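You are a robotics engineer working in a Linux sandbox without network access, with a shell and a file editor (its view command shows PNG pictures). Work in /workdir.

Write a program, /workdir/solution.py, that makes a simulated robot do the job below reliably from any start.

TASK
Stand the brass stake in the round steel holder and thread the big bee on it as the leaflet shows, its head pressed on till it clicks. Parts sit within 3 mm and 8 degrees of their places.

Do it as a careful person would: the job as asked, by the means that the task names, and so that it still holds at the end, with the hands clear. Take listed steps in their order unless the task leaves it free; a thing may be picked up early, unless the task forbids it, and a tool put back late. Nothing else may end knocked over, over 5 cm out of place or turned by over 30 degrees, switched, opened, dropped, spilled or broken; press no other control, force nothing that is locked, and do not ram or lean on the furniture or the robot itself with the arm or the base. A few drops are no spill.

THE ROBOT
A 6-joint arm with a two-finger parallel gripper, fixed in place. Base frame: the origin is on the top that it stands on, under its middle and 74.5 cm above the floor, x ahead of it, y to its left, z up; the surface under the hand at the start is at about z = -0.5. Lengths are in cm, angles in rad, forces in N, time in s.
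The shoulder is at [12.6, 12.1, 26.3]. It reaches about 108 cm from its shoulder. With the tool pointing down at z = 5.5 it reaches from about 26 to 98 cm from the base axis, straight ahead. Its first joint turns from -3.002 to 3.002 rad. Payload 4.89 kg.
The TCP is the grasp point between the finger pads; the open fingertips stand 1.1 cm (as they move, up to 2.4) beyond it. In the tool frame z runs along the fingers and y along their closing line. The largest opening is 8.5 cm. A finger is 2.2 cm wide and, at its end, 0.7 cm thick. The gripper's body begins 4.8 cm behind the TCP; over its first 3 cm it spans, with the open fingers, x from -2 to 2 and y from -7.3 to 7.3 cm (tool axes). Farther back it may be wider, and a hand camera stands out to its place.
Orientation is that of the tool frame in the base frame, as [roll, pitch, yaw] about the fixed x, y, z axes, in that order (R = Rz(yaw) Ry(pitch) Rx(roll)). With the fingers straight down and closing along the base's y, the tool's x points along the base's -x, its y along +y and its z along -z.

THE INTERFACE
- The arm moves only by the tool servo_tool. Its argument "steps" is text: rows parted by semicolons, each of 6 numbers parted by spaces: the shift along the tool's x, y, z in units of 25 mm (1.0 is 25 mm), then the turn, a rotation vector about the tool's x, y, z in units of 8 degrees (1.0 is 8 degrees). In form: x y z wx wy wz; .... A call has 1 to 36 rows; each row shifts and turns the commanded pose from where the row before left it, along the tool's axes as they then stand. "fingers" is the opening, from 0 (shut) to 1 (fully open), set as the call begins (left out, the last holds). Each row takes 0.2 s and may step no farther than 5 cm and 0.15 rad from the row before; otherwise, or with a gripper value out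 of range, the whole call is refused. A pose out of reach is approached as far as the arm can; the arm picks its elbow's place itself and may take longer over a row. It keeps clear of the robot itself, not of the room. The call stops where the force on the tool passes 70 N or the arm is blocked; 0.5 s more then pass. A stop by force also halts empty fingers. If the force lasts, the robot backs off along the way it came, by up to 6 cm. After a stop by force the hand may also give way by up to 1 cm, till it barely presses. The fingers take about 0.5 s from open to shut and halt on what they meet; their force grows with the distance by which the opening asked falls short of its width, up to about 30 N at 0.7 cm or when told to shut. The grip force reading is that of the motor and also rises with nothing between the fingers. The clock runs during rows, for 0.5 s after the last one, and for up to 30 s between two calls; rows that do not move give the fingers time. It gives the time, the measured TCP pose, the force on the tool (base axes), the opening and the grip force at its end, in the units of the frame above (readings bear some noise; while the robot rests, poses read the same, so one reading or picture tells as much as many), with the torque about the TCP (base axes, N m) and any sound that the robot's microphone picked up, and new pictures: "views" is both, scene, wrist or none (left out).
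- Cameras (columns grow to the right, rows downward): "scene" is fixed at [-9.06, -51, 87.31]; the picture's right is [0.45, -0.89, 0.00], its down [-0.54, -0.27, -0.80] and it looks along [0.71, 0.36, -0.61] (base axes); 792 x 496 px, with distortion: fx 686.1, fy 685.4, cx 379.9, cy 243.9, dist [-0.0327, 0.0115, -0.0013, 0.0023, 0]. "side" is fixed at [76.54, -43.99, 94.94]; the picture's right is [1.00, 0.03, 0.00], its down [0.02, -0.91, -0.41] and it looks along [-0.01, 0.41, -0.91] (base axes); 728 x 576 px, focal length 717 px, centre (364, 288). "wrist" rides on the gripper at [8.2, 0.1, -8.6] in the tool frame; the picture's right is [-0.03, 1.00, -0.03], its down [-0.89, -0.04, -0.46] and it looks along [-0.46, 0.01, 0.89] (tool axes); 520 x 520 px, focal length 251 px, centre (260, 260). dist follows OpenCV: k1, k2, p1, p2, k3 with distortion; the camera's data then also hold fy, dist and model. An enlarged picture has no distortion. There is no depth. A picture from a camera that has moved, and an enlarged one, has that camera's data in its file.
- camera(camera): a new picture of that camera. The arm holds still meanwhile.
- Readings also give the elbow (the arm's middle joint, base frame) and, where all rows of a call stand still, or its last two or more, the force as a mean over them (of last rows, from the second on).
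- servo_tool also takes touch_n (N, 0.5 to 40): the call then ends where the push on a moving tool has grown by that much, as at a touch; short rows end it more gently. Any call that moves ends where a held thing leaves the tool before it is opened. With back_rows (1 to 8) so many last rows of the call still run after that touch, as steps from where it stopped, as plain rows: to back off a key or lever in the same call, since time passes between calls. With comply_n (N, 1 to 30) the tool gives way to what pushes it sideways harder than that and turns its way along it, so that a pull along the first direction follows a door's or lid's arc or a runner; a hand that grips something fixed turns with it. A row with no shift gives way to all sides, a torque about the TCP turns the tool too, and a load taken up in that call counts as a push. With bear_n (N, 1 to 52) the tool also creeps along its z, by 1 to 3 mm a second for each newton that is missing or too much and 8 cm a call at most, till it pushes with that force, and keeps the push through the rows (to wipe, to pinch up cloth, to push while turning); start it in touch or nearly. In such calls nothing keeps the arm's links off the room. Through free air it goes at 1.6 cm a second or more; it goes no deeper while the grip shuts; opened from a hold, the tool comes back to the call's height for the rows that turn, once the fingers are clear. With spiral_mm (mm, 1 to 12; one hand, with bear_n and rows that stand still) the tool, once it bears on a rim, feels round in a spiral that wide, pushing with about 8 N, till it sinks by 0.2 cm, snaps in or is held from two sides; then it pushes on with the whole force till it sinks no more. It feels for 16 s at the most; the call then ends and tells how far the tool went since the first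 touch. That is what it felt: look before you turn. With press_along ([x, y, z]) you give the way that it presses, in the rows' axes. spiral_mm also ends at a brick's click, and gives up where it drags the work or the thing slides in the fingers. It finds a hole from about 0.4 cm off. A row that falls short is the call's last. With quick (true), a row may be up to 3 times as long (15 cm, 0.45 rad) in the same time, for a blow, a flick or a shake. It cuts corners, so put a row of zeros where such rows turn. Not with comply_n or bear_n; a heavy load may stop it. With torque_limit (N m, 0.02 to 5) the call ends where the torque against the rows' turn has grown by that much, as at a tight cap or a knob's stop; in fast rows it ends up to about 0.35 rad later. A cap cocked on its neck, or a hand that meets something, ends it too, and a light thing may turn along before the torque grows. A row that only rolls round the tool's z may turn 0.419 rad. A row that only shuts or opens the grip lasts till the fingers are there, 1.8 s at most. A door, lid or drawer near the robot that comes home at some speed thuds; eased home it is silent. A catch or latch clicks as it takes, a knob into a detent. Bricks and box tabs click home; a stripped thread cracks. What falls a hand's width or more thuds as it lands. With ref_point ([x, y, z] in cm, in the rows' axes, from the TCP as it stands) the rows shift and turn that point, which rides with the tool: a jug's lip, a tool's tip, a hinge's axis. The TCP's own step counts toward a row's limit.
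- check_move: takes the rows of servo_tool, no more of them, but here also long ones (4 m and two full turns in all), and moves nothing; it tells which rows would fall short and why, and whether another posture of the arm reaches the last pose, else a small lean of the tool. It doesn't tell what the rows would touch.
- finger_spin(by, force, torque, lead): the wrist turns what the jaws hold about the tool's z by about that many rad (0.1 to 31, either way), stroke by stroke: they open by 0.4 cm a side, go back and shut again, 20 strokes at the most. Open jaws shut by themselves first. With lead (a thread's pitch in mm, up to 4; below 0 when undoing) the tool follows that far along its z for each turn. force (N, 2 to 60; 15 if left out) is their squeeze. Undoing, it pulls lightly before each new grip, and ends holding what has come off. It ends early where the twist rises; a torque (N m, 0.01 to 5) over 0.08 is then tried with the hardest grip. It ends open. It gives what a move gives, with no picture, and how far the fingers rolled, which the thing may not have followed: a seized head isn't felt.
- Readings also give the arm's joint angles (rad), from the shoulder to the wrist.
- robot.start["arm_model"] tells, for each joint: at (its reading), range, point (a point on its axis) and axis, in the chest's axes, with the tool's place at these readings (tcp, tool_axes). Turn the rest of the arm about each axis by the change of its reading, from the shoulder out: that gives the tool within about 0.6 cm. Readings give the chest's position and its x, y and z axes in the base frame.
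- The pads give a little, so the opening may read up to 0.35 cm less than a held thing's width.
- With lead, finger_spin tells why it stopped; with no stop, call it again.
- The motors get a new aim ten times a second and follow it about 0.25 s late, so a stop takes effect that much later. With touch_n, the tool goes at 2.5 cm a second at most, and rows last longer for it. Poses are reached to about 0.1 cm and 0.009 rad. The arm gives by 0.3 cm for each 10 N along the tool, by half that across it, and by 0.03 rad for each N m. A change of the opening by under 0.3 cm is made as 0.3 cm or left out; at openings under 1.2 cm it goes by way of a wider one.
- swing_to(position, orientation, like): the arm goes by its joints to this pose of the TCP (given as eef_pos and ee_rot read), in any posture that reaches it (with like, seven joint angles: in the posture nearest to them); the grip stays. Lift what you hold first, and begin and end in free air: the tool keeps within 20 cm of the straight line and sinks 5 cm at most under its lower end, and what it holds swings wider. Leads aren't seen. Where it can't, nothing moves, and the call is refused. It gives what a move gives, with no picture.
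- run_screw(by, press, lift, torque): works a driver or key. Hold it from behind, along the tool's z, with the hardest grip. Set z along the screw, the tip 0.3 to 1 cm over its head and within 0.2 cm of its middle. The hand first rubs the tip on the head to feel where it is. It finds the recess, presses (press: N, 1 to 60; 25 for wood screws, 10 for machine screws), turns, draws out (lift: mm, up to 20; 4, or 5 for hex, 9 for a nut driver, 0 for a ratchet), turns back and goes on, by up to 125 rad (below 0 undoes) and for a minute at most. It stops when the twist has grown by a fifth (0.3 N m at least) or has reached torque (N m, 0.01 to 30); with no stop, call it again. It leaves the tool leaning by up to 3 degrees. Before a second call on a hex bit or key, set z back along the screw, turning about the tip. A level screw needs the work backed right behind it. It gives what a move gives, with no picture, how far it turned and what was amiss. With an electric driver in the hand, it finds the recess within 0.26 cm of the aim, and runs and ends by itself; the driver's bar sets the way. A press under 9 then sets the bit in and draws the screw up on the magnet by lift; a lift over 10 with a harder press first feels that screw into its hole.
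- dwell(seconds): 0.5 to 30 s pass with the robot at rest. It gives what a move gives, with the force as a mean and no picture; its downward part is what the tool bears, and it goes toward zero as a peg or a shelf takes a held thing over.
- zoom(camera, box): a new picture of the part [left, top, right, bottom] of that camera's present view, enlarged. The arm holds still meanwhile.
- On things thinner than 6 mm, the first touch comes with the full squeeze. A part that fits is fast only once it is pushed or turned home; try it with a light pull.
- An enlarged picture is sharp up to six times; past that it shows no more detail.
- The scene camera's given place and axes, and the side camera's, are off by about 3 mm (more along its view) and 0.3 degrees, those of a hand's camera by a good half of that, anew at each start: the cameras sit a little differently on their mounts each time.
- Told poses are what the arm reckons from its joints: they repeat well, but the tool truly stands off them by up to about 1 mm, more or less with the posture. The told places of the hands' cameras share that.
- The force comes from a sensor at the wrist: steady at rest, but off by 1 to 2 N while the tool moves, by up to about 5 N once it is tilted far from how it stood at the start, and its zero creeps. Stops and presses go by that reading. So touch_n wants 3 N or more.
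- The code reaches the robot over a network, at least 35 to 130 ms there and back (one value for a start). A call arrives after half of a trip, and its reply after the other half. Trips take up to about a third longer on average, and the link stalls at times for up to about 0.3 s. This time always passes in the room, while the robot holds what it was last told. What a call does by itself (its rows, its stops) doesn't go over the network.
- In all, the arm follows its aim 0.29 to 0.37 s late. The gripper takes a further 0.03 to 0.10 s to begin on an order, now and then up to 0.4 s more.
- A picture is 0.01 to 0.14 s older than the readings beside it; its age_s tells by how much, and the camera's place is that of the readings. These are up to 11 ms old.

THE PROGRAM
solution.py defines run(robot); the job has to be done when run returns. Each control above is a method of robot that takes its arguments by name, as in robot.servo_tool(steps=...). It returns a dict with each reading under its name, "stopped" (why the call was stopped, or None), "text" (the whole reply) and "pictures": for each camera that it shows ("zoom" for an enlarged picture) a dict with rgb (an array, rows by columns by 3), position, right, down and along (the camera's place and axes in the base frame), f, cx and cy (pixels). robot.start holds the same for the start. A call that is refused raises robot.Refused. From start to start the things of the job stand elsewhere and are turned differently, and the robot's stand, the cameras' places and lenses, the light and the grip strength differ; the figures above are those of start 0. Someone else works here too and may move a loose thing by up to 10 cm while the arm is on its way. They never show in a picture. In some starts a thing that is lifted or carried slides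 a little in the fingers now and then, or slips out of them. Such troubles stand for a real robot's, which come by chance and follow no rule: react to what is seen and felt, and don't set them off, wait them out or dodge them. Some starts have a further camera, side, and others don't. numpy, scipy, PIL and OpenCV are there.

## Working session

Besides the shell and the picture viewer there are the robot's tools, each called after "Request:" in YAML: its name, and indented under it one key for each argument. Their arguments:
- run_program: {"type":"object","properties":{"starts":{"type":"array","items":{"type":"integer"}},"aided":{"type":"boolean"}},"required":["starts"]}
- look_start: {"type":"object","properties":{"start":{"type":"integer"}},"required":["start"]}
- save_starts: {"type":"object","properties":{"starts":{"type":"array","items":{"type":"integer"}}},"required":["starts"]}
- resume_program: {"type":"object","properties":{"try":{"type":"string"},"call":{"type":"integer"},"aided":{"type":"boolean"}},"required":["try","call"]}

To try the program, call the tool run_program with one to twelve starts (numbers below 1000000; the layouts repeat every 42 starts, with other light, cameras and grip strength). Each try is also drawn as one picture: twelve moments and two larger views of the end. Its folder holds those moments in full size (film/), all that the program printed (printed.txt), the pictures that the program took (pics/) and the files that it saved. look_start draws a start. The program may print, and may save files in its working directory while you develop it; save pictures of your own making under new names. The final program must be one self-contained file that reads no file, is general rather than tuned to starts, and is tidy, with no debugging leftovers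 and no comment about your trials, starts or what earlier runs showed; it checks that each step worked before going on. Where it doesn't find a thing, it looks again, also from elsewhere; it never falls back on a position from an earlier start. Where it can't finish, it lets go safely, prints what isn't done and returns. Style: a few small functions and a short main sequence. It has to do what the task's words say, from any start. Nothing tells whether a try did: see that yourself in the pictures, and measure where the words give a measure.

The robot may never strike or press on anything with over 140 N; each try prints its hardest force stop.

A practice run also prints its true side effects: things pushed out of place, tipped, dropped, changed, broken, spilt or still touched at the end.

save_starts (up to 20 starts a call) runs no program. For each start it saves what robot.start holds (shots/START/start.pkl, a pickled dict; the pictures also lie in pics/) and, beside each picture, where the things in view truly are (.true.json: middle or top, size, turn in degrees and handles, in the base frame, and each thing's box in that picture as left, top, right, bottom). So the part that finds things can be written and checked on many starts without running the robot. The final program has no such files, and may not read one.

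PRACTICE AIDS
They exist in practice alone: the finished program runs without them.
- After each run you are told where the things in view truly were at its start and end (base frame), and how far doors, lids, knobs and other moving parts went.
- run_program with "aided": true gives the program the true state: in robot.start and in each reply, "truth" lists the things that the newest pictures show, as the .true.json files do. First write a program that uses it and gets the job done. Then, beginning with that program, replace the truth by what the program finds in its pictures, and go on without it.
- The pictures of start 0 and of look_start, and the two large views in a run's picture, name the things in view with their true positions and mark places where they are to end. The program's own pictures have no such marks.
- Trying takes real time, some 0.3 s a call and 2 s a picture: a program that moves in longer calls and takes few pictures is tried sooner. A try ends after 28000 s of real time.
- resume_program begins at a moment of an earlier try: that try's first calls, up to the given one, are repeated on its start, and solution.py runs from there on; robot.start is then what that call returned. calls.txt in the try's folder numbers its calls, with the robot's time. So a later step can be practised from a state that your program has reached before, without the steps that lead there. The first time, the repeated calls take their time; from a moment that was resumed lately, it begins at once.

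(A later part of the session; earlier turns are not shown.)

```bash
cd /workdir && cat src/40_arm.py src/45_finding.py
```

```text
# ---------------------------------------------------------------- the arm

SHOULDER = np.array([6.0, 0.0, 26.3])
TRAVEL_HEIGHT = 31.0


def posture(tool):
    """For tool poses: points along the wrist and forearm, the reach to spare and the last joint's angle."""
    x, z = tool[..., :3, 0], tool[..., :3, 2]
    wrist = tool[..., :3, 3] - 24.2 * z
    out = (wrist - SHOULDER) * [1, 1, 0]
    sine = 13.4 / norm(out, axis=-1, keepdims=True)
    left = unit(out) * sine + np.cross(UP, unit(out)) * np.sqrt(abs(1 - sine ** 2))
    back = unit(np.cross(left, z))
    forearm = wrist + 10 * back - 13.4 * left
    inward = (SHOULDER - forearm) / 81.7
    stretch = norm(inward, axis=-1)
    to_elbow = inward + np.cross(left, unit(inward)) * np.sqrt(np.maximum(1 - stretch ** 2, 0))[..., None]
    points = [wrist + 10 * back] + [forearm + d * to_elbow for d in (0, 9, 18)]
    roll = np.arctan2((np.cross(back, x) * z).sum(-1), (back * x).sum(-1))
    return np.stack(points, -2), 81.7 * (1 - stretch), roll


def within_reach(tool, spare):
    """Tool poses drawn in toward the shoulder until this much reach is left."""
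    tool = tool.copy()
    lack = np.maximum(spare - posture(tool)[1], 0)[..., None]
    tool[..., :2, 3] -= 1.1 * lack * unit(tool[..., :2, 3] - SHOULDER[:2])
    return tool


def way_up(tool):
    """Poses from above a tool pose to the travelling height."""
    rise = np.zeros_like(tool)
    rise[..., 2, 3] = np.maximum(TRAVEL_HEIGHT - tool[..., 2, 3], 0)
    return [within_reach(tool + share * rise, 0.3 + 2 * share ** 2) for share in (0.15, 0.4, 0.7, 1)]


def path(start, goal, step):
    """Poses along a straight line, rolling the hand the way round that its last joint allows."""
    axis = np.cross(start[:3, 2], goal[:3, 2])
    swing = np.arctan2(norm(axis), start[:3, 2] @ goal[:3, 2])
    roll = posture(goal)[2] - posture(start)[2]
    roll += wrap(bearing((pose(turn=swing * unit(axis)) @ start)[:3, :3].T @ goal[:3, 0]) - roll)
    way = goal[:3, 3] - start[:3, 3]
    count = int(max(norm(way) / step, np.hypot(swing, roll) / 0.14)) + 1
    return [nudged(start, t * np.r_[way, swing * unit(axis)]) @ pose(turn=t * roll * UP)
            for t in np.arange(1, count + 1) / count]


class Arm:
    """Moves the tool and takes pictures with the hand's camera."""

    def __init__(self, robot):
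        self.robot = robot
        self.note(robot.start)
        self.view = robot.camera(camera="wrist")["pictures"]["wrist"]
        self.view_tool = self.tool
        self.camera_error = np.zeros(3)
        self.held = None  # the thing in the fingers, its pose in the tool frame

    def note(self, reply):
        self.reply = reply
        self.tool = pose(reply["eef_pos"], Rotation.from_euler("xyz", reply["ee_rot"]).as_rotvec())
        self.width = reply["grip_width"]

    def move(self, *goals, step=4.0, **options):
        """Go through the poses; False if a touch or a force stopped the arm."""
        poses = [self.tool]
        for goal in goals:
            poses += path(poses[-1], goal, step)
        steps = [inv(a) @ b for a, b in zip(poses, poses[1:] + poses[-1:])]
        rows = [np.r_[s[:3, 3] / 2.5, Rotation.from_matrix(s[:3, :3]).as_rotvec(degrees=True) / 8] for s in steps]
        for first in range(0, len(rows), 36):
            text = ";".join(" ".join(f"{v:.5f}" for v in row) for row in rows[first:first + 36])
            self.note(self.robot.servo_tool(steps=text, **options))
            if self.held and self.width < self.held.kind.radius:
                name, self.held = self.held.kind.name, None
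                raise Trouble(f"the {name} slipped out of the fingers")
            if self.reply["stopped"]:
                return False
        return True

    def shift(self, by, **options):
        return self.move(shifted(self.tool, by), **options)

    def go(self, *goals, **options):
        if not self.move(*goals, **options):
            raise Trouble(self.reply["stopped"])

    def travel(self, goal, **options):
        self.go(*way_up(self.tool))
        self.go(*way_up(goal)[::-1], within_reach(goal, 0.3), **options)

    def grip(self, opening):
        self.move(self.tool, fingers=float(np.clip(opening / 8.5, 0, 1)))

    def look(self, points, margin):
        """A picture enlarged to show the points and a margin round them."""
        points = apply(self.view_tool @ inv(self.tool), np.atleast_2d(points))
        pixels, size = project(self.view, points), len(self.view["rgb"])
        pad = margin * self.view["f"] / abs((points - self.view["position"]) @ self.view["along"])[:, None]
        low, high = (pixels - pad).min(0), (pixels + pad).max(0)
        half = int(np.clip((high - low).max() / 2, size / 12 + 1, size / 2))
        centre = np.clip((low + high) / 2, half, size - half).astype(int)
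        pic = self.robot.zoom(camera="wrist", box=np.r_[centre - half, centre + half].tolist())["pictures"]["zoom"]
        pic = dict(pic, position=pic["position"] - self.tool[:3, :3] @ self.camera_error)
        return dict(pic, fingers=finger_mask(pic, self.tool, self.width))

    def calibrate(self):
        """Find how the camera sits on its bracket from where it sees the open fingers."""
        if self.camera_error.any():
            return
        self.grip(8.5)
        pics = [self.look(apply(self.tool, (0, y, -0.4)), 2.8) for y in (4.6, -4.6)]
        pics = [dict(pic, fingers=0 * pic["fingers"]) for pic in pics]
        guesses = [self.tool @ pose(d * np.array([-0.68, 0, 0.73])) for d in np.arange(-0.8, 0.9, 0.2)]
        modes = freedom((0.8, 0.8, 0.5), axes=self.tool @ pose(turn=(0, -0.75, 0)))
        seen, quality = max((match(pics, pads_shape(8.5), [g], modes) for g in guesses), key=lambda m: m[1])
        if quality > 0.5:
            self.camera_error = (inv(self.tool) @ seen)[:3, 3]


def hand_balls(opening):
    """Balls that enclose the hand, in the tool frame; the six at the fingers' ends come first."""
    y, z = opening / 2, fingertip(opening)
    finger = [(0.6, y + 0.35, z - 0.5, 0.55), (-0.6, y + 0.35, z - 0.5, 0.55), (0, y + 0.6, z - 2.4, 1.2),
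              (0, y + 1.6, z - 4.8, 1.6), (0, 4 + 0.3 * y, -6.5, 2.1)]
    body = [(0, 0, -7, 3), (0, 0, -11, 4.2), (0, 0, -16, 4.5), (0, 0, -21, 5), (0, 0, -26, 6),
            (8, 0, -8.8, 3.2), (5.5, 0, -12, 2.6)]
    return np.array([(x, side * y, z, r) for x, y, z, r in finger for side in (1, -1)] + body)


def finger_mask(pic, tool, opening):
    """Where the fingers hide the view."""
    mask = np.zeros(pic["rgb"].shape[:2], np.uint8)
    for side, (thick, near, far) in itertools.product((1, -1), ((0.75, -0.05, 3.8), (2.4, 3.0, 6.0))):
        corners = [(x, side * (opening / 2 + y), fingertip(opening) - z)
                   for x in (-1.15, 1.15) for y in (-0.03, thick) for z in (near, far)]
        cv2.fillConvexPoly(mask, cv2.convexHull(project(pic, apply(tool, corners)).astype(np.int32)), 1)
    return mask


# ---------------------------------------------------------------- recognising things

def tones(pic):
    """Per pixel, on a log scale: how green, how warm and how bright it is."""
    logs = np.log(cv2.GaussianBlur(pic["rgb"].astype(np.float32), (0, 0), 1.0) + 8)
    return logs @ np.float32([[-0.5, 1, 1 / 3], [1, 0, 1 / 3], [-0.5, -1, 1 / 3]])


def table_tone(tone):
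    likely = tone[tone[..., 0] > abs(tone[..., 1]) / 2 + 0.02]
    if len(likely) < 500:
        raise Trouble("the table is not in view")
    return np.median(likely[likely[:, 0] > 0.6 * np.percentile(likely[:, 0], 90)], axis=0)


def ground_masks(pic):
    """Where a picture shows the green table top, and where the wooden floor."""
    tone = tones(pic)
    green, warm, _ = table_tone(tone)
    table = (tone[..., 0] > 0.55 * green) & (abs(tone[..., 1] - warm) < 0.27)
    floor = cv2.morphologyEx(np.uint8(tone[..., 1] > warm + 0.4), cv2.MORPH_OPEN, np.ones((45, 45)))
    return np.uint8(table), cv2.dilate(floor, np.ones((7, 7)))


def spun(frame, count):
    """A pose turned about the vertical in equal steps."""
    return [nudged(frame, np.r_[0, 0, 0, 0, 0, 2 * np.pi * i / count]) for i in range(count)]


ON_SIDE = pose(turn=(np.pi / 2, 0, 0))
HEAD_TURNS = np.array(spun(np.eye(4), 72) + [t for r in spun(np.eye(4), 30) for t in spun(ON_SIDE @ r, 90)])


def head_pose(pic, centre):
    """The head at this place, standing or lying so that its brass feelers and white eyes fit the picture."""
    tone = tones(pic)
    size = int(0.4 * pic["f"] / norm(centre - pic["position"]))
    thin = cv2.dilate(cv2.morphologyEx(tone, cv2.MORPH_TOPHAT, np.ones((size, size))), np.ones((size // 8 * 2 + 1,) * 2))
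    toward = unit(pic["position"] - centre)
    feelers, eyes = (points @ HEAD_TURNS[:, :3, :3].transpose(0, 2, 1) for points in (FEELERS[::3, :3], EYES))
    in_view = (feelers @ toward > 0) | (norm(np.cross(feelers, toward), axis=-1) > 1.2)
    brass = np.minimum(sample(thin, project(pic, centre + feelers))[..., 1] / 0.35, 1) - 0.4
    white = np.minimum(sample(thin, project(pic, centre + eyes))[..., 2] / 0.8, 1) - 0.45
    score = (brass * in_view).mean(1) + 0.5 * (white * (eyes @ toward > 0.2)).mean(1)
    return shifted(HEAD_TURNS[score.argmax()], centre)


def is_warm(pic, centre, radius, table):
    rings = centre + np.array([circle(0, share * radius) for share in (0.4, 0.55, 0.7)])
    return np.median(sample(tones(pic), project(pic, rings))[..., 1]) > table[1] + 0.4


def locate(pic, kind, guesses, spread):
    """Fit a thing that rests on the table, within `spread` of one of the guessed poses."""
    if kind is HEAD:
        ball, _ = match([pic], ball_shape, guesses, freedom(spread))
        frame = head_pose(pic, ball[:3, 3])
        modes = np.r_[freedom(spread, (0, 0, 0.1)), freedom((0, 0, 0), (0, 0, 0.2), frame)]
        return Thing(kind, *refine([pic], head_shape, frame, modes))
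    return Thing(kind, *match([pic], kind.shape, guesses, freedom(spread, (0, 0, 0.15 * (kind is WINGS)))))


def resting_poses(kind, spot):
    """How a thing may lie if a patch of it shows at this spot of the table."""
    upright = pose(spot + kind.half * UP)
    if kind is WINGS:
        return [frame @ pose((x, -0.9, 0)) for frame in spun(upright, 90) for x in (3.7, -3.7)]
    return [upright]


def recognise(pic, spot, size, table):
    """The thing that best explains a patch on the table, if any does."""
    warm = is_warm(pic, spot + UP, size, table)
    kinds = [k for k in (YELLOW, BLACK, BARREL, TAIL, WINGS, HEAD, NUT, REST, HOLDER)
             if k.warm == warm and abs(max(k.radius, 1.2) - size) < 0.9]
    found = [locate(pic, k, resting_poses(k, spot), (0.45, 0.45, 0.4) if k is WINGS else (1.3, 1.3, 0.4)) for k in kinds]
    found = [t for t in found if t.quality > 0.35 and abs(t.frame[2, 3] - rest_height(t) - spot[2]) < 2]
    return max(found, key=lambda t: t.quality, default=None)


def rest_height(thing):
    return thing.kind.radius if thing.lies() else thing.kind.half


def socket_of(base):
    """Pose of a stake that stands upright in the rest or the holder."""
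    return pose(base.frame[:3, 3] + (HOLE_FLOOR - base.kind.half) * UP)


SWAY = np.r_[freedom((0, 0, 0), (0.075, 0.075, 0)), freedom((0.1, 0.1, 0.2))]


def stake_standing_in(pic, base):
    if base.kind not in (REST, HOLDER):
        return []
    stake = Thing(STAKE, *match([pic], stake_top_shape, [socket_of(base)], SWAY))
    return [stake] if stake.quality > 0.35 else []
```

```bash
cd /workdir && cat src/50_bench.py src/60_plan.py src/70_steps.py
```

```text
# ---------------------------------------------------------------- the table

CELL, MAP_REACH = 0.25, 135.0
MAP = np.moveaxis(np.mgrid[-MAP_REACH:MAP_REACH:CELL, -MAP_REACH:MAP_REACH:CELL, 0:1], 0, -1)[:, :, 0]


def table_bearing(table):
    """The direction in which the table stretches away from the arm."""
    out = MAP[table > 0] - SHOULDER * [1, 1, 0]
    out = out[abs(norm(out, axis=1) - 70) < 18]
    return bearing(np.median(unit(out), axis=0))


def islands(table):
    """Middles and radii of the patches that the table surrounds, largest first."""
    solid = cv2.morphologyEx(1 - table, cv2.MORPH_CLOSE, np.ones((3, 3)))
    depth = cv2.GaussianBlur(CELL * cv2.distanceTransform(solid, cv2.DIST_L2, 5), (0, 0), 1)
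    peaks = (depth == cv2.dilate(depth, np.ones((9, 9)))) & (depth > 0.45) & (depth < 5)
    found = sorted(zip(MAP[peaks], depth[peaks]), key=lambda p: -p[1])
    return [(spot, size) for spot, size in found if surrounded(table, spot, 1.3 * size + 0.8)]


def surrounded(table, spot, radius):
    return map_value(table, spot + circle(0, radius)).mean() > 0.55


def map_value(layer, points):
    cells = np.moveaxis(points[..., :2] + MAP_REACH, -1, 0) / CELL
    return ndimage.map_coordinates(layer, cells, order=0, mode="nearest")


def signed_distance(free):
    return CELL * (cv2.distanceTransform(free, cv2.DIST_L2, 5) - cv2.distanceTransform(1 - free, cv2.DIST_L2, 5))


class Bench:
    """What is known of the table: its height, the things on it and the room between the rest."""

    def __init__(self, arm):
        self.arm = arm
        self.height = -0.5
        scene = arm.robot.camera(camera="scene")["pictures"]["scene"]
        self.bearing = table_bearing(self.from_above(scene, ground_masks(scene)[0]))
        self.things, self.built = [], []
        self.room = self.tone = None
        self.variations = itertools.cycle([(0, 0), (-7, -5), (3, 3)])

    def from_above(self, pic, mask, level=0.0):
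        return sample(mask, project(pic, MAP + (self.height + level) * UP))

    def survey(self):
        """Look over the table from a few places, other ones each time."""
        self.things, free = [], 0
        more, aside = next(self.variations)
        for ahead, left, farthest in ((52, 0, 62), (70, -3, 80), (84, -8, 115), (84, 6, 115)):
            place = apply(pose((SHOULDER[0], 0, TRAVEL_HEIGHT), self.bearing * UP), (ahead + more, left + aside, 0))
            self.arm.travel(hand_pose(place, self.bearing + np.pi, -0.15))
            self.arm.calibrate()
            pic = self.arm.look(place, 100)
            table, floor = ground_masks(pic)
            free = free | self.from_above(pic, table | floor)
            self.tone = table_tone(tones(pic))
            self.identify(self.from_above(pic, table, 1.0), ahead + more - 12, farthest)
        for x, y, _, radius in self.balls():
            free[np.hypot(MAP[..., 0] - x, MAP[..., 1] - y) < radius + 1] = 1
        self.room = signed_distance(cv2.morphologyEx(free, cv2.MORPH_CLOSE, np.ones((5, 5))))

    def identify(self, table, nearest, farthest):
        for spot, size in islands(table):
            balls = self.balls(but=self.built)
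            known = (cdist([spot[:2]], balls[:, :2]) < balls[:, 3]).any()
            if known or not nearest < norm((spot - SHOULDER)[:2]) < farthest:
                continue
            spot = spot + self.height * UP
            pic = self.arm.look(spot + UP, 9)
            thing = recognise(pic, spot, size, self.tone)
            if thing and surrounded(table, thing.frame[:3, 3], thing.kind.radius + 1.2):
                self.things += [thing] + stake_standing_in(pic, thing)

    def balls(self, but=()):
        return np.concatenate([np.zeros((0, 4))] + [t.balls() for t in self.things + self.built if t not in but])

    def clearance(self, tools, opening, but):
        """Per tool pose, the least gap between the robot and what stands on the table."""
        hand, others = hand_balls(opening), self.balls(but)
        points = hand[:, :3] @ tools[:, :3, :3].transpose(0, 2, 1) + tools[:, None, :3, 3]
        points = np.concatenate([points, posture(tools)[0]], 1)
        radii = np.r_[hand[:, 3], 6.5, 6.5, 5, 5]
        above = points[..., 2] - radii - self.height
        # What was not recognised counts as 5 cm high and as rising inward like a leaflet's face.
        unknown = map_value(self.room, points) - radii + np.where(above > 5, above / 2 + 0.4 * radii, 0)
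        known = (cdist(points.reshape(-1, 3), others[:, :3]) - others[:, 3]).min(1).reshape(above.shape) - radii
        return np.c_[unknown, known, above[:, 6:]].min(1)

    def look_again(self, thing):
        """Measure a thing's pose from close by."""
        frame = shifted(thing.frame, (self.height + rest_height(thing) - thing.frame[2, 3]) * UP)
        pic = self.arm.look(thing.balls()[:, :3], thing.balls()[:, 3].max() + 1.3)
        seen = locate(pic, thing.kind, [frame], (1, 1, 0))
        if seen.quality < 0.35:
            raise Trouble(f"the {thing.kind.name} is no longer where it was seen")
        thing.frame = seen.frame

    def find(self, kind):
        for _ in range(3):
            if any(t.kind is kind for t in self.things):
                return max((t for t in self.things if t.kind is kind), key=lambda t: t.quality)
            self.survey()
        raise Trouble(f"the {kind.name} is not to be found")


# ---------------------------------------------------------------- choosing grasps

LEANS = np.radians([-70, -60, -50, -40, -30, -20, -10, 0, 10, 20, 25, 30, 35, 40, 45, 50, 55, 60])
TURNS = np.radians(np.arange(0, 360, 10))


def opening_for(kind):
    return 2 * kind.radius + 1.5


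def grasp_pose(thing, turn, lean):
    """Tool pose that takes a thing from a side, with the pads' lower corners just above the table."""
    kind, frame = thing.kind, thing.frame
    if kind is STAKE and not thing.lies():
        return frame @ hand_pose((TIP - 1.5) * UP, turn, lean)
    sin, cos = np.sin(abs(lean) + 1e-6), np.cos(lean)
    height = rest_height(thing) - 0.13
    ahead = min(height * (cos / sin - sin / cos) / 2, (1.1 - height * sin) / cos)
    if thing.lies() and kind is HEAD:
        ahead = max(ahead, 2.2 * cos - 1.1)  # once it is upright, the pads must not reach below it
    across, depth = ahead * cos + height * sin - 1.1, height * cos - ahead * sin
    facing = bearing(frame[:3, 2 if thing.lies() else 0])
    return (hand_pose(frame[:3, 3], facing + turn, lean)
            @ pose((-np.sign(lean) * across, 0, depth - fingertip(2 * kind.radius))))


def square_turns(thing):
    """The sides from which the fingers close squarely on a thing."""
    if thing.lies() or thing.kind is WINGS:
        return [0, np.pi]
    return [np.pi / 2, -np.pi / 2] if thing.kind is HEAD else TURNS


def rating(bench, tools, opening, but):
    """How good tool poses are to work at and to rise from; minus infinity where they will not do."""
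    gap = np.min([bench.clearance(t, opening, but) for t in [tools] + way_up(tools)], axis=0)
    _, spare, roll = posture(tools)
    lean = np.arccos(np.clip(-tools[:, 2, 2], -1, 1))
    score = (3 * np.minimum(gap - 1, 0) + 0.5 * np.minimum(spare - 2.5, 0) - lean ** 2
             + 0.5 * np.minimum(tools[:, 2, 0], 0) - 0.05 * abs(roll))
    return np.where((gap > 0) & (spare > 0.4) & (abs(roll) < 2.93) & (lean < 1.45) & (abs(tools[:, 2, 1]) < 0.1),
                    score, -np.inf)


def best_grasps(bench, thing, places, turns=None, but=()):
    """For each place that a thing might be taken to: the best score, and its turn and lean."""
    turns = square_turns(thing) if turns is None else turns
    opening = opening_for(thing.kind)
    ways = np.array([(turn, lean) for lean in LEANS for turn in turns])
    picks = np.array([grasp_pose(thing, *way) for way in ways])
    scores = rating(bench, picks, opening, [thing]).reshape(len(LEANS), -1)
    scores -= 4 * abs(wrap(np.subtract.outer(turns, square_turns(thing)))).min(1)
    best = (np.argsort(scores)[:, -2:] + len(turns) * np.arange(len(LEANS))[:, None]).ravel()
    puts = np.array(places)[:, None] @ inv(thing.frame) @ picks[best]
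    total = scores.ravel()[best] + rating(bench, puts.reshape(-1, 4, 4), opening, [thing, *but]).reshape(len(places), -1)
    return total.max(1), ways[best[total.argmax(1)]]


# ---------------------------------------------------------------- steps

def socket(bench):
    """The frame along whose z the next part goes: the stake, or the hole that the stake goes in."""
    return bench.built[0].frame if bench.built else socket_of(bench.find(HOLDER))


def stack_top(bench):
    return COLLAR_TOP + sum(2 * t.kind.half for t in bench.built)


def levels(bench, kind):
    """Heights in the socket at which a part enters, is let go, and sits."""
    if kind is STAKE:
        return 2 * HOLDER.half - HOLE_FLOOR, 0.1, 0.0
    seat = TIP if kind is HEAD else stack_top(bench) + kind.half
    return TIP + kind.half, max(seat + 0.15, TIP - 5.5), seat


def slots(bench, kind):
    return [socket(bench) @ pose(levels(bench, kind)[1] * UP, turn * UP) for turn in TURNS]


def stereo(arm, points, margin):
    """Two pictures of some points, taken past the fingers on either side."""
    start, pics = arm.tool, []
    for side in (4, -4):
        away = start[:3, :3] @ (-2.4, side, -1.8)
        arm.go(within_reach(shifted(start, (away[0], away[1], max(away[2], 0.5))), 0.4))
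        pics.append(arm.look(points, margin))
    return pics


def sight_stake(bench, stake, top=None):
    """Measure how the stake stands, and how the topmost part sits on it."""
    points, shape = apply(stake.frame, [COLLAR_TOP * UP, TIP * UP]), stake_top_shape
    if top:
        level = TIP if top.kind is HEAD else stack_top(bench) - top.kind.half
        on_stake = pose(level * UP, bearing(top.frame[:3, 0]) * UP)
        points = np.r_[points[1:], Thing(top.kind, stake.frame @ on_stake).balls()[:, :3]]
        shape = placed(hub_shape if top.kind is WINGS else top.kind.shape, on_stake)
        if top.kind is not HEAD:
            shape = together(shape, rod_shape(stack_top(bench), TIP - 0.3), tip_shape)
    pics = stereo(bench.arm, points, 2.6)
    frame, quality = match(pics, shape, [stake.frame], SWAY)
    if quality < 0.35 or abs(frame[2, 3] - HOLE_FLOOR - bench.height) > 0.5:
        raise Trouble(f"the {top.kind.name if top else 'stake'} is not seen in its place")
    stake.frame = frame
    if top:
        top.frame = frame @ on_stake
        if top.kind is WINGS:
            wobble = freedom((0.05, 0.05, 0.05), (0.1, 0.1, 0.3), top.frame)[::-1]
            top.frame, _ = match(pics, wings_shape, [top.frame], wobble)


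def pick(bench, thing, way):
    """Take hold of a thing and lift it."""
    arm, kind = bench.arm, thing.kind
    square = abs(wrap(way[0] - np.array(square_turns(thing)))).min() < 0.01
    arm.travel(shifted(grasp_pose(thing, *way), 5 * UP), fingers=(opening_for(kind) + 2 * (not square)) / 8.5)
    if kind is STAKE and not thing.lies():
        sight_stake(bench, thing)
        bench.height = thing.frame[2, 3] - HOLE_FLOOR
    else:
        bench.look_again(thing)
    goal = grasp_pose(thing, *way)
    arm.go(shifted(goal, (5 if kind is STAKE else 3.5) * UP))
    if not arm.move(goal, touch_n=5) and norm((arm.tool - goal)[:3, 3]) > 0.25:
        raise Trouble(f"the fingers met something on their way to the {kind.name}")
    arm.grip(0)
    if not -0.3 < arm.width - 2 * kind.radius < (0.3 if square else 2):
        arm.grip(opening_for(kind))
        raise Trouble(f"the fingers missed the {kind.name}")
    bench.things.remove(thing)
    arm.held = Thing(kind, inv(arm.tool) @ thing.frame)
    arm.go(shifted(arm.tool, 3.5 * (UP if thing.lies() else thing.frame[:3, 2] * thing.frame[2, 2])), step=1.0)


def sight_held(arm):
    """Measure how the held part sits in the fingers."""
    kind, frame = arm.held.kind, arm.tool @ arm.held.frame
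    pic = arm.look(Thing(kind, frame).balls()[:, :3], 2.5)
    pivot = arm.tool if kind is STAKE else shifted(arm.tool, (frame - arm.tool)[:3, 3])
    modes = freedom((0.6, 0.15, 0), (0, 0.25, 0), pivot)[[0, 2, 1]]
    modes = np.r_[modes, freedom((0, 0, 0), (0.02, 0, 0.02), pivot), freedom((0, 0, 0), (0, 0, 0.2 * (kind in (WINGS, HEAD))), frame)]
    seen, quality = match([pic], placed(kind.shape, inv(pivot) @ frame), [pivot], modes)
    if quality > 0.4:
        arm.held.frame = inv(arm.tool) @ seen @ inv(pivot) @ frame


def release(arm):
    """Let go of the held thing and rise from it; gives the thing where it was left."""
    thing, arm.held = Thing(arm.held.kind, arm.tool @ arm.held.frame), None
    arm.grip(arm.width + 1.5)
    return thing


def holding(bench, level, turn):
    """The tool pose that has the held part at this height in the socket."""
    return socket(bench) @ pose(level * UP, turn * UP) @ inv(bench.arm.held.frame)


def held_level(bench):
    return (inv(socket(bench)) @ bench.arm.tool @ bench.arm.held.frame)[2, 3]


def press(bench):
    """Push the held head down bit by bit; True once it has clicked."""
    arm, down = bench.arm, -socket(bench)[:3, 2]
    unloaded, clicked = arm.reply["wrist_force"][2], False
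    for _ in range(30):
        arm.shift(0.15 * down)
        push = arm.reply["wrist_force"][2] - unloaded
        clicked = clicked or any(word in str(arm.reply.get("heard")) for word in ("snap", "click"))
        if push > (10 if clicked else 40) or held_level(bench) < TIP - 0.5:
            break
    arm.shift(-0.02 * push * down)
    return clicked


def insert(bench, turn):
    """Bring the held part over the socket and lower it into its place."""
    arm, kind = bench.arm, bench.arm.held.kind
    entry, depth, _ = levels(bench, kind)
    arm.travel(holding(bench, entry + 1.5, turn))
    for attempt in range(5):
        if bench.built:
            sight_stake(bench, bench.built[0], *bench.built[1:][-1:])
        else:
            bench.look_again(bench.find(HOLDER))
        sight_held(arm)
        aside = 0.2 * heading(2.1 * attempt) * (attempt > 1)
        arm.go(holding(bench, entry + 1.5, turn), shifted(holding(bench, entry + 0.4, turn), aside))
        arm.move(shifted(holding(bench, depth, turn), aside), touch_n=4)
        if press(bench) if kind is HEAD else held_level(bench) < entry - 1.2:
            return
        arm.go(holding(bench, entry + 1.5, turn))
    raise Trouble(f"the {kind.name} does not go into its place")


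def choose(bench, kind):
    """The thing to take, the way to grasp it and its turn in the socket."""
    thing = bench.find(kind)
    turns, places = TURNS, slots(bench, kind)
    if kind is HEAD:
        turns = [bearing(t.frame[:3, 0]) for t in bench.built if t.kind is WINGS]
        places = [places[0] @ pose(turn=turns[0] * UP)]
    scores, ways = best_grasps(bench, thing, places, but=bench.built)
    if kind is WINGS:
        later, _ = best_grasps(bench, bench.find(HEAD), slots(bench, HEAD), but=bench.built)
        scores += np.maximum(ndimage.minimum_filter1d(later, 3, mode="wrap"), -10)
    if scores.max() == -np.inf:
        raise Trouble(f"the {kind.name} cannot be reached")
    return thing, ways[scores.argmax()], turns[scores.argmax()]


def mount(bench, kind):
    """Fetch the next part, put it in its place and see that it sits there."""
    arm = bench.arm
    thing, way, turn = choose(bench, kind)
    pick(bench, thing, way)
    insert(bench, turn)
    clear = holding(bench, levels(bench, kind)[0] + 2, turn)
    thing = release(arm)
    arm.go(clear)
    bench.built.append(Thing(STAKE, socket(bench)) if kind is STAKE else thing)
    sight_stake(bench, bench.built[0], *bench.built[1:][-1:])


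def run(robot):
    bench = Bench(Arm(robot))
    bench.survey()
    bench.height = np.median([t.frame[2, 3] - rest_height(t) for t in bench.things])
    for kind in (STAKE, TAIL, YELLOW, BLACK, YELLOW, WINGS, BARREL, HEAD):
        for attempt in range(3):
            try:
                mount(bench, kind)
                break
            except Trouble as trouble:
                print(trouble)
                if bench.arm.held or "its place" in str(trouble) or attempt == 2:
                    return
                bench.survey()
    bench.arm.go(*way_up(bench.arm.tool))
```

```bash
cd /workdir/my && for f in build.sh rec.py dev.py rp.py multi.py err.py calls.py x0.py; do echo "#### $f"; cat $f; done; ls /workdir /workdir/my
```

```text
#### build.sh
#!/bin/bash
# usage: build.sh [extra files]
cd /workdir; cat src/*.py "$@" > solution.py; python -m py_compile solution.py && wc -l solution.py
#### rec.py


import pickle, traceback, io, contextlib
np.set_printoptions(precision=2,suppress=True,linewidth=200)
class Recorder:
    def __init__(s,robot):
        s.r=robot; s.Refused=robot.Refused; s.log=[]; s.start=s.keep('start',{},robot.start)
    def keep(s,name,kw,reply):
        slim={k:v for k,v in reply.items() if k!='pictures'}
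        slim['pictures']={c:{k:v for k,v in p.items() if k!='rgb'} for c,p in (reply.get('pictures') or {}).items()}
        s.log.append((name,kw,slim)); s.truth=reply.get('truth')
        return {k:v for k,v in reply.items() if k!='truth'}
    def __getattr__(s,name):
        return lambda **kw: s.keep(name,kw,getattr(s.r,name)(**kw))
plain_run=run
def run(robot):
    rec=Recorder(robot)
    try: plain_run(rec)
    finally: pickle.dump(rec.log,open('rec.pkl','wb'))
#### dev.py
import glob,pickle,json,os,sys,time
for f in sorted(glob.glob('/workdir/src/*.py')): exec(compile(open(f).read(),f,'exec'))
np.set_printoptions(precision=3,suppress=True,linewidth=200)
from mont import mont
def draw(pic,shape,frame,im=None,col=(0,0,255),k=1):
    if im is None: im=cv2.resize(pic['rgb'][...,::-1].copy(),None,fx=k,fy=k,interpolation=cv2.INTER_CUBIC)
    for p in seen_outline(pic,shape,frame)[1]: cv2.circle(im,tuple(np.round(((p+.5)*k-.5)*16).astype(int)),16,col,-1,cv2.LINE_AA,4)
    return im
def tool_of(d):
    T=np.eye(4);T[:3,:3]=Rotation.from_euler('xyz',d['ee_rot']).as_matrix();T[:3,3]=d['eef_pos'];return T
def oldlog(r):
    L=pickle.load(open(glob.glob(f'/workdir/runs/{r:03d}_*/log.pkl')[0],'rb'))
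    for e in L:
        T=np.eye(4);T[:3,:3]=e['R'];T[:3,3]=e['pos'];e['T']=T
    return L
def truth(s):
    out={}
    for f in glob.glob(f'/workdir/shots/{s}/pics/*.true.json'):
        for t in json.load(open(f))['things']: out[(t['name'],tuple(t['centre']))]=t
    return list(out.values())
def start(s): return pickle.load(open(f'/workdir/shots/{s}/start.pkl','rb'))
def load(run):
    d=glob.glob(f'/workdir/runs/{run}')[0]; L=pickle.load(open(d+'/rec.pkl','rb'))
    for name,kw,r in L:
        for c,p in r['pictures'].items(): p['dir']=d
    Z=sorted(glob.glob(d+'/pics/*_zoom.png'),key=lambda f:int(os.path.basename(f).split('_')[0])); zs=[r['pictures']['zoom'] for n,k,r in L if n=='zoom']
    for p,f in zip(zs,Z[len(Z)-len(zs):]): p['rgb']=cv2.imread(f)[...,::-1].copy(); p['file']=f
    for c,p in L[0][2]['pictures'].items(): p['rgb']=cv2.imread(sorted(glob.glob(d+f'/pics/*_{c}.png'))[0])[...,::-1].copy()
    for n,k,r in L:
        if n=='camera':
            for c,p in r['pictures'].items(): p['rgb']=cv2.imread(sorted(glob.glob(d+f'/pics/*_{c}.png'))[0])[...,::-1].copy()
    return L
class Replay:
    class Refused(Exception): pass
    class End(BaseException): pass
    def __init__(s,run): s.L=load(run); s.i=0; s.start=s.L[0][2]; s.truth=s.start.get('truth')
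    def __getattr__(s,name):
        def f(**kw):
            s.i+=1
            if s.i>=len(s.L) or s.L[s.i][0]!=name: raise s.End(f'{s.i} {name}')
            if s.L[s.i][2]['pictures']: s.truth=s.L[s.i][2].get('truth')
            return s.L[s.i][2]
        return f
#### rp.py
"""replay: rp.py RUN [from_call to_call] -> fits overlay in a.png"""
import dev,sys,inspect,warnings
warnings.simplefilter('ignore')
from dev import *
fits=[];benches=[];R=None
_refine=dev.refine
def refine2(pics,shape,frame,modes):
    F,q=_refine(pics,shape,frame,modes)
    st=[];f=sys._getframe(1)
    while f and len(st)<6: st.append(f.f_code.co_name);f=f.f_back
    fits.append(dict(i=R.i,who=[s for s in st if s not in('match','locate','<listcomp>','<genexpr>')][0],pics=[{k:v for k,v in p.items() if isinstance(k,str)} for p in pics],shape=shape,F=F,q=q,truth=R.truth,G=frame));return F,q
dev.refine=refine2
_init=dev.Bench.__init__
def init2(s,*a): benches.append(s);_init(s,*a)
dev.Bench.__init__=init2
def replay(name,upto=None):
    global R
    fits.clear();R=Replay(name)
    if upto: R.L=R.L[:upto+1]
    try: dev.run(R)
    except Replay.End as e: print('replay ended',e)
    return R
def showmap(b,f='b.png'):
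    im=np.dstack([np.uint8(np.where(b.room>0,200,np.clip(120+8*b.room,0,255)))]*3)
    for x,y,z,r in b.balls(): cv2.circle(im,(int((y+MAP_REACH)/CELL),int((x+MAP_REACH)/CELL)),int(r/CELL),(0,0,255),1)
    c=(SHOULDER+70*heading(b.bearing)+MAP_REACH)/CELL
    return cv2.getRectSubPix(im,(420,420),(c[1],c[0]))
if __name__=='__main__':
    lo,hi=(int(sys.argv[2]),int(sys.argv[3])) if len(sys.argv)>2 else (0,9999)
    replay(sys.argv[1],hi);ims=[]
    for f in fits:
        if lo<=f['i']<=hi and (f['who'] not in('recognise','calibrate') or 'all' in sys.argv):
            for p in f['pics']:
                im=draw(p,f['shape'],f['F']);cv2.putText(im,'%d %s %.2f'%(f['i'],f['who'],f['q']),(5,30),0,1,(255,0,0),2);ims.append(im)
    n=8 if len(ims)>15 else 5 if len(ims)>4 else len(ims);w=min(1900//n,400)
    cv2.imwrite('a.png',mont(ims,n,w,w));cv2.imwrite('b.png',showmap(benches[-1]))
#### multi.py
"""multi.py RUN:lo:hi ... -> fits overlay"""
import rp
from rp import *
ims=[]
for a in sys.argv[1:]:
    r,lo,hi,*w=a.split(':');lo=int(lo);hi=int(hi);replay(r,hi)
    for f in fits:
        if lo<=f['i']<=hi and (f['who'] in w if w else f['who'] not in('recognise','calibrate','stake_standing_in')):
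            for p in f['pics']:
                im=draw(p,f['shape'],f['F']);cv2.putText(im,'%s %d %s %.2f'%(r[9:],f['i'],f['who'],f['q']),(5,30),0,1,(255,0,0),2);ims.append(im)
n=8 if len(ims)>18 else 6 if len(ims)>15 else 5 if len(ims)>4 else len(ims);w=min(1900//n,450)
cv2.imwrite('a.png',mont(ims,n,w,w))
#### err.py
"""err.py RUN... : errors of estimates against the truth"""
import rp,dev
from rp import *
NAME={'stake':'brass stake','tail bead':'tapered tail','yellow flat bead':'flat bead','black flat bead':'flat bead','wings':'large wings','barrel bead':'barrel','head':'bee head','holder':'steel holder','stake rest':'stake rest'}
OFF={'stake':(0,0,8),'wings':(0,.85,.1),'head':(0,0,.62)}
ROWS=[];quiet='-q' in sys.argv
def cmp(tag,kind,F,extra=''):
    c=apply(F,OFF.get(kind.name,(0,0,0)));T=[t for t in rp.R.truth or [] if NAME[kind.name] in t['name']]
    if not T: return
    t=min(T,key=lambda t:norm(c-t['centre']));e=c-t['centre'];yaw=np.degrees(wrap(bearing(F[:3,0])-np.radians(t['yaw'])))
    ROWS.append((tag,kind.name,e,fits[-1]['q'],cur,rp.R.i))
    if not quiet: print(rp.R.i,tag,kind.name[:6],'%.2f %.2f %.2f'%tuple(e),'tilt %.0f/%d'%(np.degrees(np.arccos(np.clip(F[2,2],-1,1))),t['tilt']),'yaw %.0f(%+.0f)'%(t['yaw'],yaw) if kind.name in('wings','head') else '','q%.2f'%fits[-1]['q'],extra)
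def wrapf(owner,name,after):
    f=getattr(owner,name)
    def g(*a,**k):
        pre=a[0].held.frame.copy() if name=='sight_held' else None
        r=f(*a,**k);after(pre,*a);return r
    setattr(owner,name,g)
wrapf(dev.Bench,'look_again',lambda _,b,t,*a:cmp('look',t.kind,t.frame))
wrapf(dev,'sight_stake',lambda _,b,s,*top:(cmp('sight',s.kind,s.frame),top and top[0] and cmp('   top',top[0].kind,top[0].frame)))
wrapf(dev,'sight_held',lambda pre,a:cmp('held',a.held.kind,a.tool@a.held.frame,'lean %.0f moved %s %s grip %.0f'%(np.degrees(hand_angles(a.tool)[1]),(a.held.frame-pre)[:3,3].round(2),Rotation.from_matrix(a.held.frame[:3,:3]@pre[:3,:3].T).as_rotvec(degrees=True).round(),a.reply['grasp_force'])))
for a in sys.argv[1:]:
    if a[0]=='-':continue
    for d in sorted(glob.glob('/workdir/runs/'+a.split(':')[0])):
        cur=os.path.basename(d);print('==',cur);replay(cur,int(a.split(':')[1]) if ':' in a else None)
if quiet:
    for key in sorted({r[:2] for r in ROWS}):
        S=[r for r in ROWS if r[:2]==key];E=np.array([r[2] for r in S]);xy=norm(E[:,:2],axis=1);q=np.array([r[3] for r in S])
        print(*key,len(S),'xy rms %.2f max %.2f@%s:%d'%(np.sqrt((xy**2).mean()),xy.max(),S[xy.argmax()][4][9:],S[xy.argmax()][5]),'z %.2f+-%.2f'%(E[:,2].mean(),E[:,2].std()),'q %.2f min %.2f@%s:%d'%(q.mean(),q.min(),S[q.argmin()][4][9:],S[q.argmin()][5]))
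#### calls.py
import sys,pickle,glob,numpy as np
L=pickle.load(open(glob.glob(f'/workdir/runs/{sys.argv[1]}')[0]+'/rec.pkl','rb'))
for i in range(int(sys.argv[2]),min(len(L),int(sys.argv[3])+1)):
    n,k,r=L[i]
    if 'eef_pos' in r: print(i,r['clock'],k.get('steps','').count(';')+1,{a:round(b,2) for a,b in k.items() if a!='steps'} or '',r['eef_pos'],r['wrist_force'],r['grip_width'],r.get('heard',''),(r['stopped'] or '')[:90])
    else: print(i,n,[(t['name'][-9:],t['centre'],t['yaw'],t['tilt']) for t in r.get('truth') or [] if len(sys.argv)>4 and any(a in t['name'] for a in sys.argv[4:])] or '')
#### x0.py
import pickle
np.set_printoptions(precision=2,suppress=True,linewidth=200)
def run(robot):
    a=Arm(robot); log=[]
    def tr(*names):
        T=robot.camera(camera='side')['truth']+robot.camera(camera='wrist')['truth']
        o={t['name']:t for t in T}
        for n in names: print('   ',n,o[n]['centre'],o[n]['yaw'],o[n]['tilt'],o[n]['foot_top_z'])
        return o
    def rep(): print(a.reply['clock'],a.tool[:3,3],a.reply['wrist_force'],a.width,a.reply['stopped'],{k:v for k,v in a.reply.items() if 'sound' in k or 'hear' in k})
/workdir:
__pycache__
my
pics
runs
shots
solution.py
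src
start0

/workdir/my:
a.png
b.png
ba.py
base.py
build.sh
calls.py
cam0.npy
cams.npy
dev.py
err.py
m_scene_0.png
m_scene_12.png
m_scene_24.png
m_side_0.png
m_side_12.png
m_side_24.png
m_wrist_0.png
m_wrist_12.png
m_wrist_24.png
mont.py
multi.py
rec.py
rp.py
t1.py
t2.py
t3.py
t4.py
t5.py
t6.py
t7.py
x0.py
x1.py
```

View /workdir/start0/pics/000_side.png

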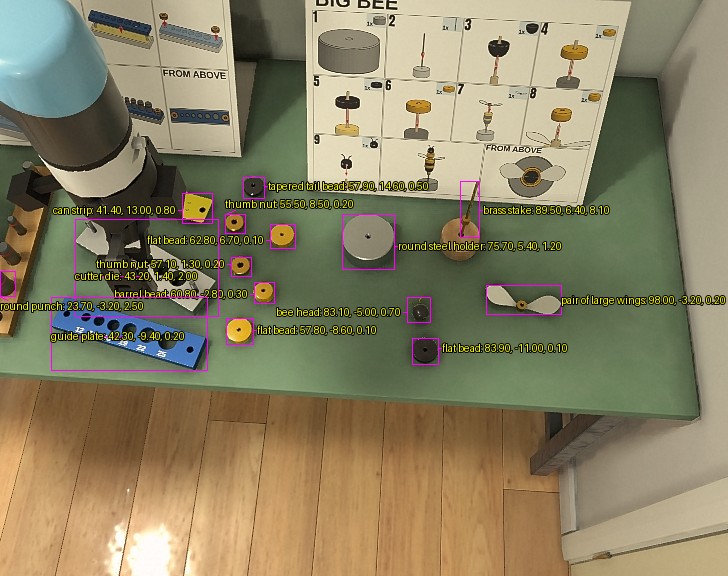

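```bash
cd /workdir/my && ls ../runs | tail -30 && python err.py '015_*' 2>&1 | cut -c1-170 | grep -v -E 'look|   top' | head -150
```

```text
004_start0
005_start0
006_start0
007_start0
008_start0
009_start0
009_start1
009_start12
009_start17
010_start12
011_start0
012_start0
013_start10
013_start12
013_start14
013_start2
013_start23
013_start35
013_start5
013_start7
014_start1
014_start3
015_start13
015_start3
015_start4
015_start6
015_start8
015_start9
== 015_start13
38 sight stake 0.06 -0.11 0.12 tilt 3/2  q0.76 
46 held stake -0.14 -0.08 0.10 tilt 4/0  q0.62 lean -0 moved [-0.49 -0.07 -0.04] [ 0. -4.  0.] grip 23
the holder is no longer where it was seen
== 015_start3
40 sight stake -0.00 -0.06 -0.04 tilt 3/2  q0.80 
48 held stake 0.04 0.01 -0.04 tilt 1/1  q0.74 lean -0 moved [-0.07 -0.01 -0.  ] [ 0. -0. -0.] grip 30
56 sight stake 0.03 -0.05 -0.02 tilt 1/1  q0.75 
69 sight stake 0.05 -0.07 -0.10 tilt 1/1  q0.74 
70 held tail b 0.01 -0.01 0.02 tilt 1/1  q0.71 lean 1 moved [0.   0.02 0.  ] [ 0.  0. -0.] grip 35
78 sight stake -0.03 -0.02 -0.03 tilt 1/1  q0.64 
91 sight stake -0.05 -0.02 0.00 tilt 1/1  q0.75 
92 held yellow 0.06 0.05 0.03 tilt 1/1  q0.89 lean 1 moved [-0.01  0.06  0.  ] [ 0. -0. -0.] grip 35
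100 sight stake -0.01 0.04 0.02 tilt 2/2  q0.63 
113 sight stake 0.01 0.01 -0.04 tilt 2/2  q0.75 
114 held black  -0.02 -0.06 0.00 tilt 2/2  q0.88 lean 2 moved [-0.04  0.01 -0.  ] [ 0.  0. -0.] grip 35
122 sight stake -0.03 0.01 -0.03 tilt 2/2  q0.75 
135 sight stake -0.02 0.00 -0.04 tilt 2/2  q0.75 
136 held yellow -0.04 0.02 0.06 tilt 3/2  q0.91 lean 2 moved [ 0.05  0.02 -0.  ] [-0.  1.  0.] grip 34
144 sight stake 0.06 0.04 -0.09 tilt 2/2  q0.79 
157 sight stake 0.01 0.04 0.00 tilt 2/2  q0.61 
158 held wings 0.06 0.11 0.02 tilt 1/3 yaw 40(+0) q0.64 lean 0 moved [-0.06 -0.   -0.  ] [ 2.  0. -0.] grip 35
166 sight stake -0.01 -0.01 -0.02 tilt 2/2  q0.65 
179 sight stake -0.00 -0.02 -0.07 tilt 2/2  q0.73 
180 held barrel -0.01 0.03 0.01 tilt 3/3  q0.81 lean 2 moved [0.06 0.06 0.  ] [-0.  1. -0.] grip 34
188 sight stake 0.04 0.02 -0.01 tilt 2/2  q0.72 
201 sight stake 0.05 0.05 0.00 tilt 2/2  q0.74 
202 held head 0.03 -0.02 -0.00 tilt 3/3 yaw 31(+9) q0.86 lean -48 moved [0. 0. 0.] [0. 1. 0.] grip 35
219 sight stake 0.18 0.08 -0.07 tilt 2/2  q0.61 
== 015_start4
39 sight stake -0.05 -0.14 -0.02 tilt 2/2  q0.76 
47 held stake -0.04 -0.11 -0.06 tilt 3/0  q0.68 lean -0 moved [-0.3   0.1  -0.01] [-1. -2. -0.] grip 39
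55 sight stake -0.02 -0.04 -0.06 tilt 2/2  q0.74 
68 sight stake -0.03 -0.04 -0.04 tilt 2/2  q0.70 
69 held tail b -0.04 -0.02 -0.04 tilt 3/2  q0.73 lean 2 moved [-0.03 -0.01  0.  ] [0. 1. 0.] grip 44
77 sight stake 0.01 -0.12 -0.06 tilt 2/2  q0.71 
90 sight stake 0.02 -0.14 -0.08 tilt 2/2  q0.72 
91 held yellow -0.05 -0.10 0.00 tilt 7/2  q0.48 lean 21 moved [0.04 0.06 0.  ] [ 0. -8. -0.] grip 44
the tail bead is not seen in its place
== 015_start6
39 sight stake 0.01 0.01 -0.01 tilt 1/1  q0.76 
47 held stake -0.14 -0.04 -0.00 tilt 4/0  q0.69 lean 0 moved [-0.4   0.1  -0.05] [-1. -4. -0.] grip 27
52 held stake -0.15 0.02 0.06 tilt 2/5  q0.69 lean 5 moved [0.22 0.02 0.01] [ 0.  1. -0.] grip 28
57 held stake -0.14 0.00 -0.01 tilt 1/4  q0.68 lean 3 moved [ 0.07 -0.05  0.  ] [ 0.  1. -0.] grip 28
62 held stake -0.10 -0.06 0.02 tilt 0/4  q0.69 lean 3 moved [ 0.08  0.05 -0.  ] [-0. -0.  0.] grip 28
70 sight stake -0.02 0.04 -0.10 tilt 1/1  q0.68 
83 sight stake -0.04 0.02 0.01 tilt 1/1  q0.70 
84 held tail b -0.02 -0.02 -0.00 tilt 0/1  q0.73 lean -1 moved [ 0.03 -0.02  0.  ] [0. 1. 0.] grip 32
92 sight stake -0.06 0.08 -0.05 tilt 1/1  q0.71 
the yellow flat bead slipped out of the fingers
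144 sight stake -0.07 0.09 -0.02 tilt 1/1  q0.71 
145 held yellow -0.02 0.03 -0.07 tilt 1/1  q0.78 lean 9 moved [-0.08  0.    0.  ] [-0. -0. -0.] grip 32
153 sight stake -0.06 0.02 -0.03 tilt 1/1  q0.73 
166 sight stake -0.05 0.02 -0.02 tilt 1/1  q0.75 
167 held black  -0.04 0.01 -0.07 tilt 0/1  q0.82 lean -1 moved [-0.04 -0.01 -0.  ] [-0.  0. -0.] grip 32
175 sight stake -0.04 0.10 -0.08 tilt 1/1  q0.72 
the yellow flat bead slipped out of the fingers
221 sight stake -0.03 0.10 -0.06 tilt 1/1  q0.71 
222 held yellow 0.01 -0.01 -0.04 tilt 0/1  q0.88 lean -1 moved [-0.01  0.06 -0.  ] [-0.  1.  0.] grip 32
230 sight stake -0.05 0.12 -0.02 tilt 1/1  q0.78 
243 sight stake -0.08 0.11 0.04 tilt 1/1  q0.59 
244 held wings -0.02 0.02 -0.02 tilt 2/2 yaw 10(-0) q0.73 lean -1 moved [-0.04 -0.07  0.  ] [ 1. -0.  0.] grip 33
252 sight stake -0.03 0.07 -0.02 tilt 2/2  q0.68 
265 sight stake -0.02 0.06 -0.02 tilt 2/2  q0.66 
266 held barrel 0.00 0.09 0.04 tilt 1/2  q0.87 lean -2 moved [-0.01  0.    0.  ] [-1.  1.  0.] grip 32
274 sight stake -0.04 0.01 -0.05 tilt 2/2  q0.74 
287 sight stake 0.04 0.00 -0.03 tilt 2/2  q0.82 
288 held head 0.11 -0.26 -0.18 tilt 3/2 yaw 5(-1) q0.66 lean -40 moved [-0.15 -0.07  0.  ] [2. 3. 2.] grip 32
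306 sight stake 0.12 -0.13 -0.03 tilt 3/2  q0.36 
== 015_start8
39 sight stake 0.03 -0.01 0.19 tilt 2/2  q0.85 
47 held stake -0.09 0.03 0.24 tilt 3/0  q0.74 lean 10 moved [-0.25 -0.01 -0.14] [ 0. -3.  0.] grip 20
55 sight stake 0.07 0.03 0.15 tilt 2/2  q0.77 
68 sight stake 0.06 0.01 0.18 tilt 2/2  q0.83 
69 held tail b 0.06 -0.03 0.16 tilt 2/2  q0.75 lean -18 moved [ 0.04 -0.01 -0.  ] [-0. -1.  0.] grip 23
77 sight stake 0.03 -0.01 0.22 tilt 2/2  q0.75 
90 sight stake 0.04 -0.02 0.18 tilt 2/2  q0.82 
91 held yellow 0.03 0.03 0.14 tilt 2/2  q0.94 lean 2 moved [-0.01  0.05  0.  ] [-0. -0. -0.] grip 23
99 sight stake 0.08 -0.02 0.17 tilt 2/2  q0.75 
112 sight stake 0.08 -0.02 0.13 tilt 2/2  q0.80 
113 held black  0.03 -0.06 0.19 tilt 2/2  q0.82 lean 1 moved [ 0.05  0.04 -0.  ] [ 0.  1. -0.] grip 24
121 sight stake 0.15 0.05 0.17 tilt 2/2  q0.72 
134 sight stake 0.15 0.08 0.15 tilt 2/2  q0.72 
135 held yellow 0.07 -0.00 0.14 tilt 3/3  q0.86 lean 11 moved [0.   0.05 0.  ] [-1.  1. -0.] grip 23
143 sight stake 0.18 0.02 0.15 tilt 1/2  q0.79 
156 sight stake 0.10 0.02 0.18 tilt 2/2  q0.62 
157 held wings 0.01 0.01 0.18 tilt 1/1 yaw 25(+1) q0.79 lean 1 moved [-0.01  0.06 -0.  ] [ 1. -2.  4.] grip 24
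165 sight stake 0.06 -0.02 0.12 tilt 2/2  q0.77 
178 sight stake 0.11 -0.04 0.08 tilt 2/2  q0.73 
179 held barrel 0.01 0.02 0.20 tilt 3/2  q0.84 lean 2 moved [ 0.07 -0.09  0.  ] [-0.  1.  0.] grip 24
187 sight stake 0.12 0.03 0.19 tilt 2/2  q0.79 
200 sight stake 0.11 0.02 0.20 tilt 2/2  q0.57 
201 held head -0.05 0.10 0.09 tilt 3/2 yaw 11(+16) q0.72 lean -49 moved [-0.01 -0.02  0.  ] [ 3. -0.  1.] grip 24
219 sight stake 0.09 0.04 0.14 tilt 2/2  q0.53 
== 015_start9
35 sight stake 0.08 -0.10 0.03 tilt 1/1  q0.81 
43 held stake -0.06 -0.00 0.07 tilt 3/0  q0.70 lean -0 moved [-0.27 -0.01 -0.02] [ 0. -3. -0.] grip 21
51 sight stake 0.08 -0.03 -0.02 tilt 2/2  q0.73 
64 sight stake 0.08 -0.03 0.03 tilt 2/2  q0.76 
65 held tail b -0.02 -0.06 0.04 tilt 2/2  q0.72 lean 2 moved [-0.01  0.08  0.  ] [ 0.  0. -0.] grip 25
73 sight stake 0.10 -0.05 -0.06 tilt 2/2  q0.74 
86 sight stake 0.07 -0.05 -0.02 tilt 2/2  q0.79 
87 held yellow 0.02 -0.01 -0.00 tilt 2/2  q0.93 lean 2 moved [ 0.04  0.03 -0.  ] [-0.  0.  0.] grip 24
95 sight stake -0.00 -0.13 -0.03 tilt 2/2  q0.80 
108 sight stake -0.03 -0.12 0.02 tilt 2/2  q0.78 
109 held black  0.02 -0.02 0.08 tilt 3/2  q0.88 lean 2 moved [ 0.02  0.09 -0.  ] [ 0.  1. -0.] grip 25
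117 sight stake 0.10 -0.07 0.02 tilt 2/2  q0.74 
130 sight stake 0.10 -0.06 -0.02 tilt 2/2  q0.73 
131 held yellow 0.05 -0.00 0.04 tilt 2/2  q0.90 lean 2 moved [0.   0.08 0.  ] [-0.  0. -0.] grip 24
139 sight stake 0.12 -0.10 0.05 tilt 1/2  q0.80 
152 sight stake 0.08 -0.12 0.03 tilt 2/2  q0.61 
153 held wings 0.03 0.02 0.08 tilt 3/3 yaw 34(-1) q0.69 lean 0 moved [ 0.05  0.04 -0.  ] [ 1. -3.  6.] grip 25
161 sight stake 0.13 -0.14 -0.07 tilt 1/2  q0.68 
206 sight stake 0.13 -0.17 0.01 tilt 1/2  q0.70 
207 held barrel -0.02 -0.09 0.08 tilt 2/1  q0.87 lean 1 moved [ 0.02  0.08 -0.  ] [-0.  1.  0.] grip 24
215 sight stake 0.05 -0.19 0.01 tilt 2/2  q0.76 
228 sight stake 0.04 -0.21 -0.01 tilt 2/2  q0.80 
229 held head -0.04 -0.00 -0.08 tilt 5/2 yaw 30(+8) q0.87 lean -39 moved [0.04 0.08 0.  ] [1. 4. 1.] grip 24
256 sight stake 0.08 -0.19 -0.01 tilt 2/2  q0.67 
257 held head -0.03 -0.02 -0.94 tilt 3/4 yaw 35(+4) q0.10 lean -41 moved [0. 0. 0.] [0. 0. 0.] grip 25
279 sight stake 0.11 -0.05 0.05 tilt 2/2  q0.77 
280 held head 0.06 -0.03 -1.03 tilt 2/8 yaw 35(+4) q0.03 lean -42 moved [0. 0. 0.] [0. 0. 0.] grip 24
304 sight stake 0.13 -0.05 0.00 tilt 1/0  q0.57 
305 held head -0.08 0.17 -1.16 tilt 2/13 yaw 39(+0) q0.04 lean -42 moved [0. 0. 0.] [0. 0. 0.] grip 25
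327 sight stake 0.12 -0.10 0.01 tilt 1/2  q0.55 
328 held head 0.03 0.05 -1.27 tilt 0/8 yaw 42(-3) q0.04 lean -43 moved [0. 0. 0.] [0. 0. 0.] grip 24
the head does not go into its place
```

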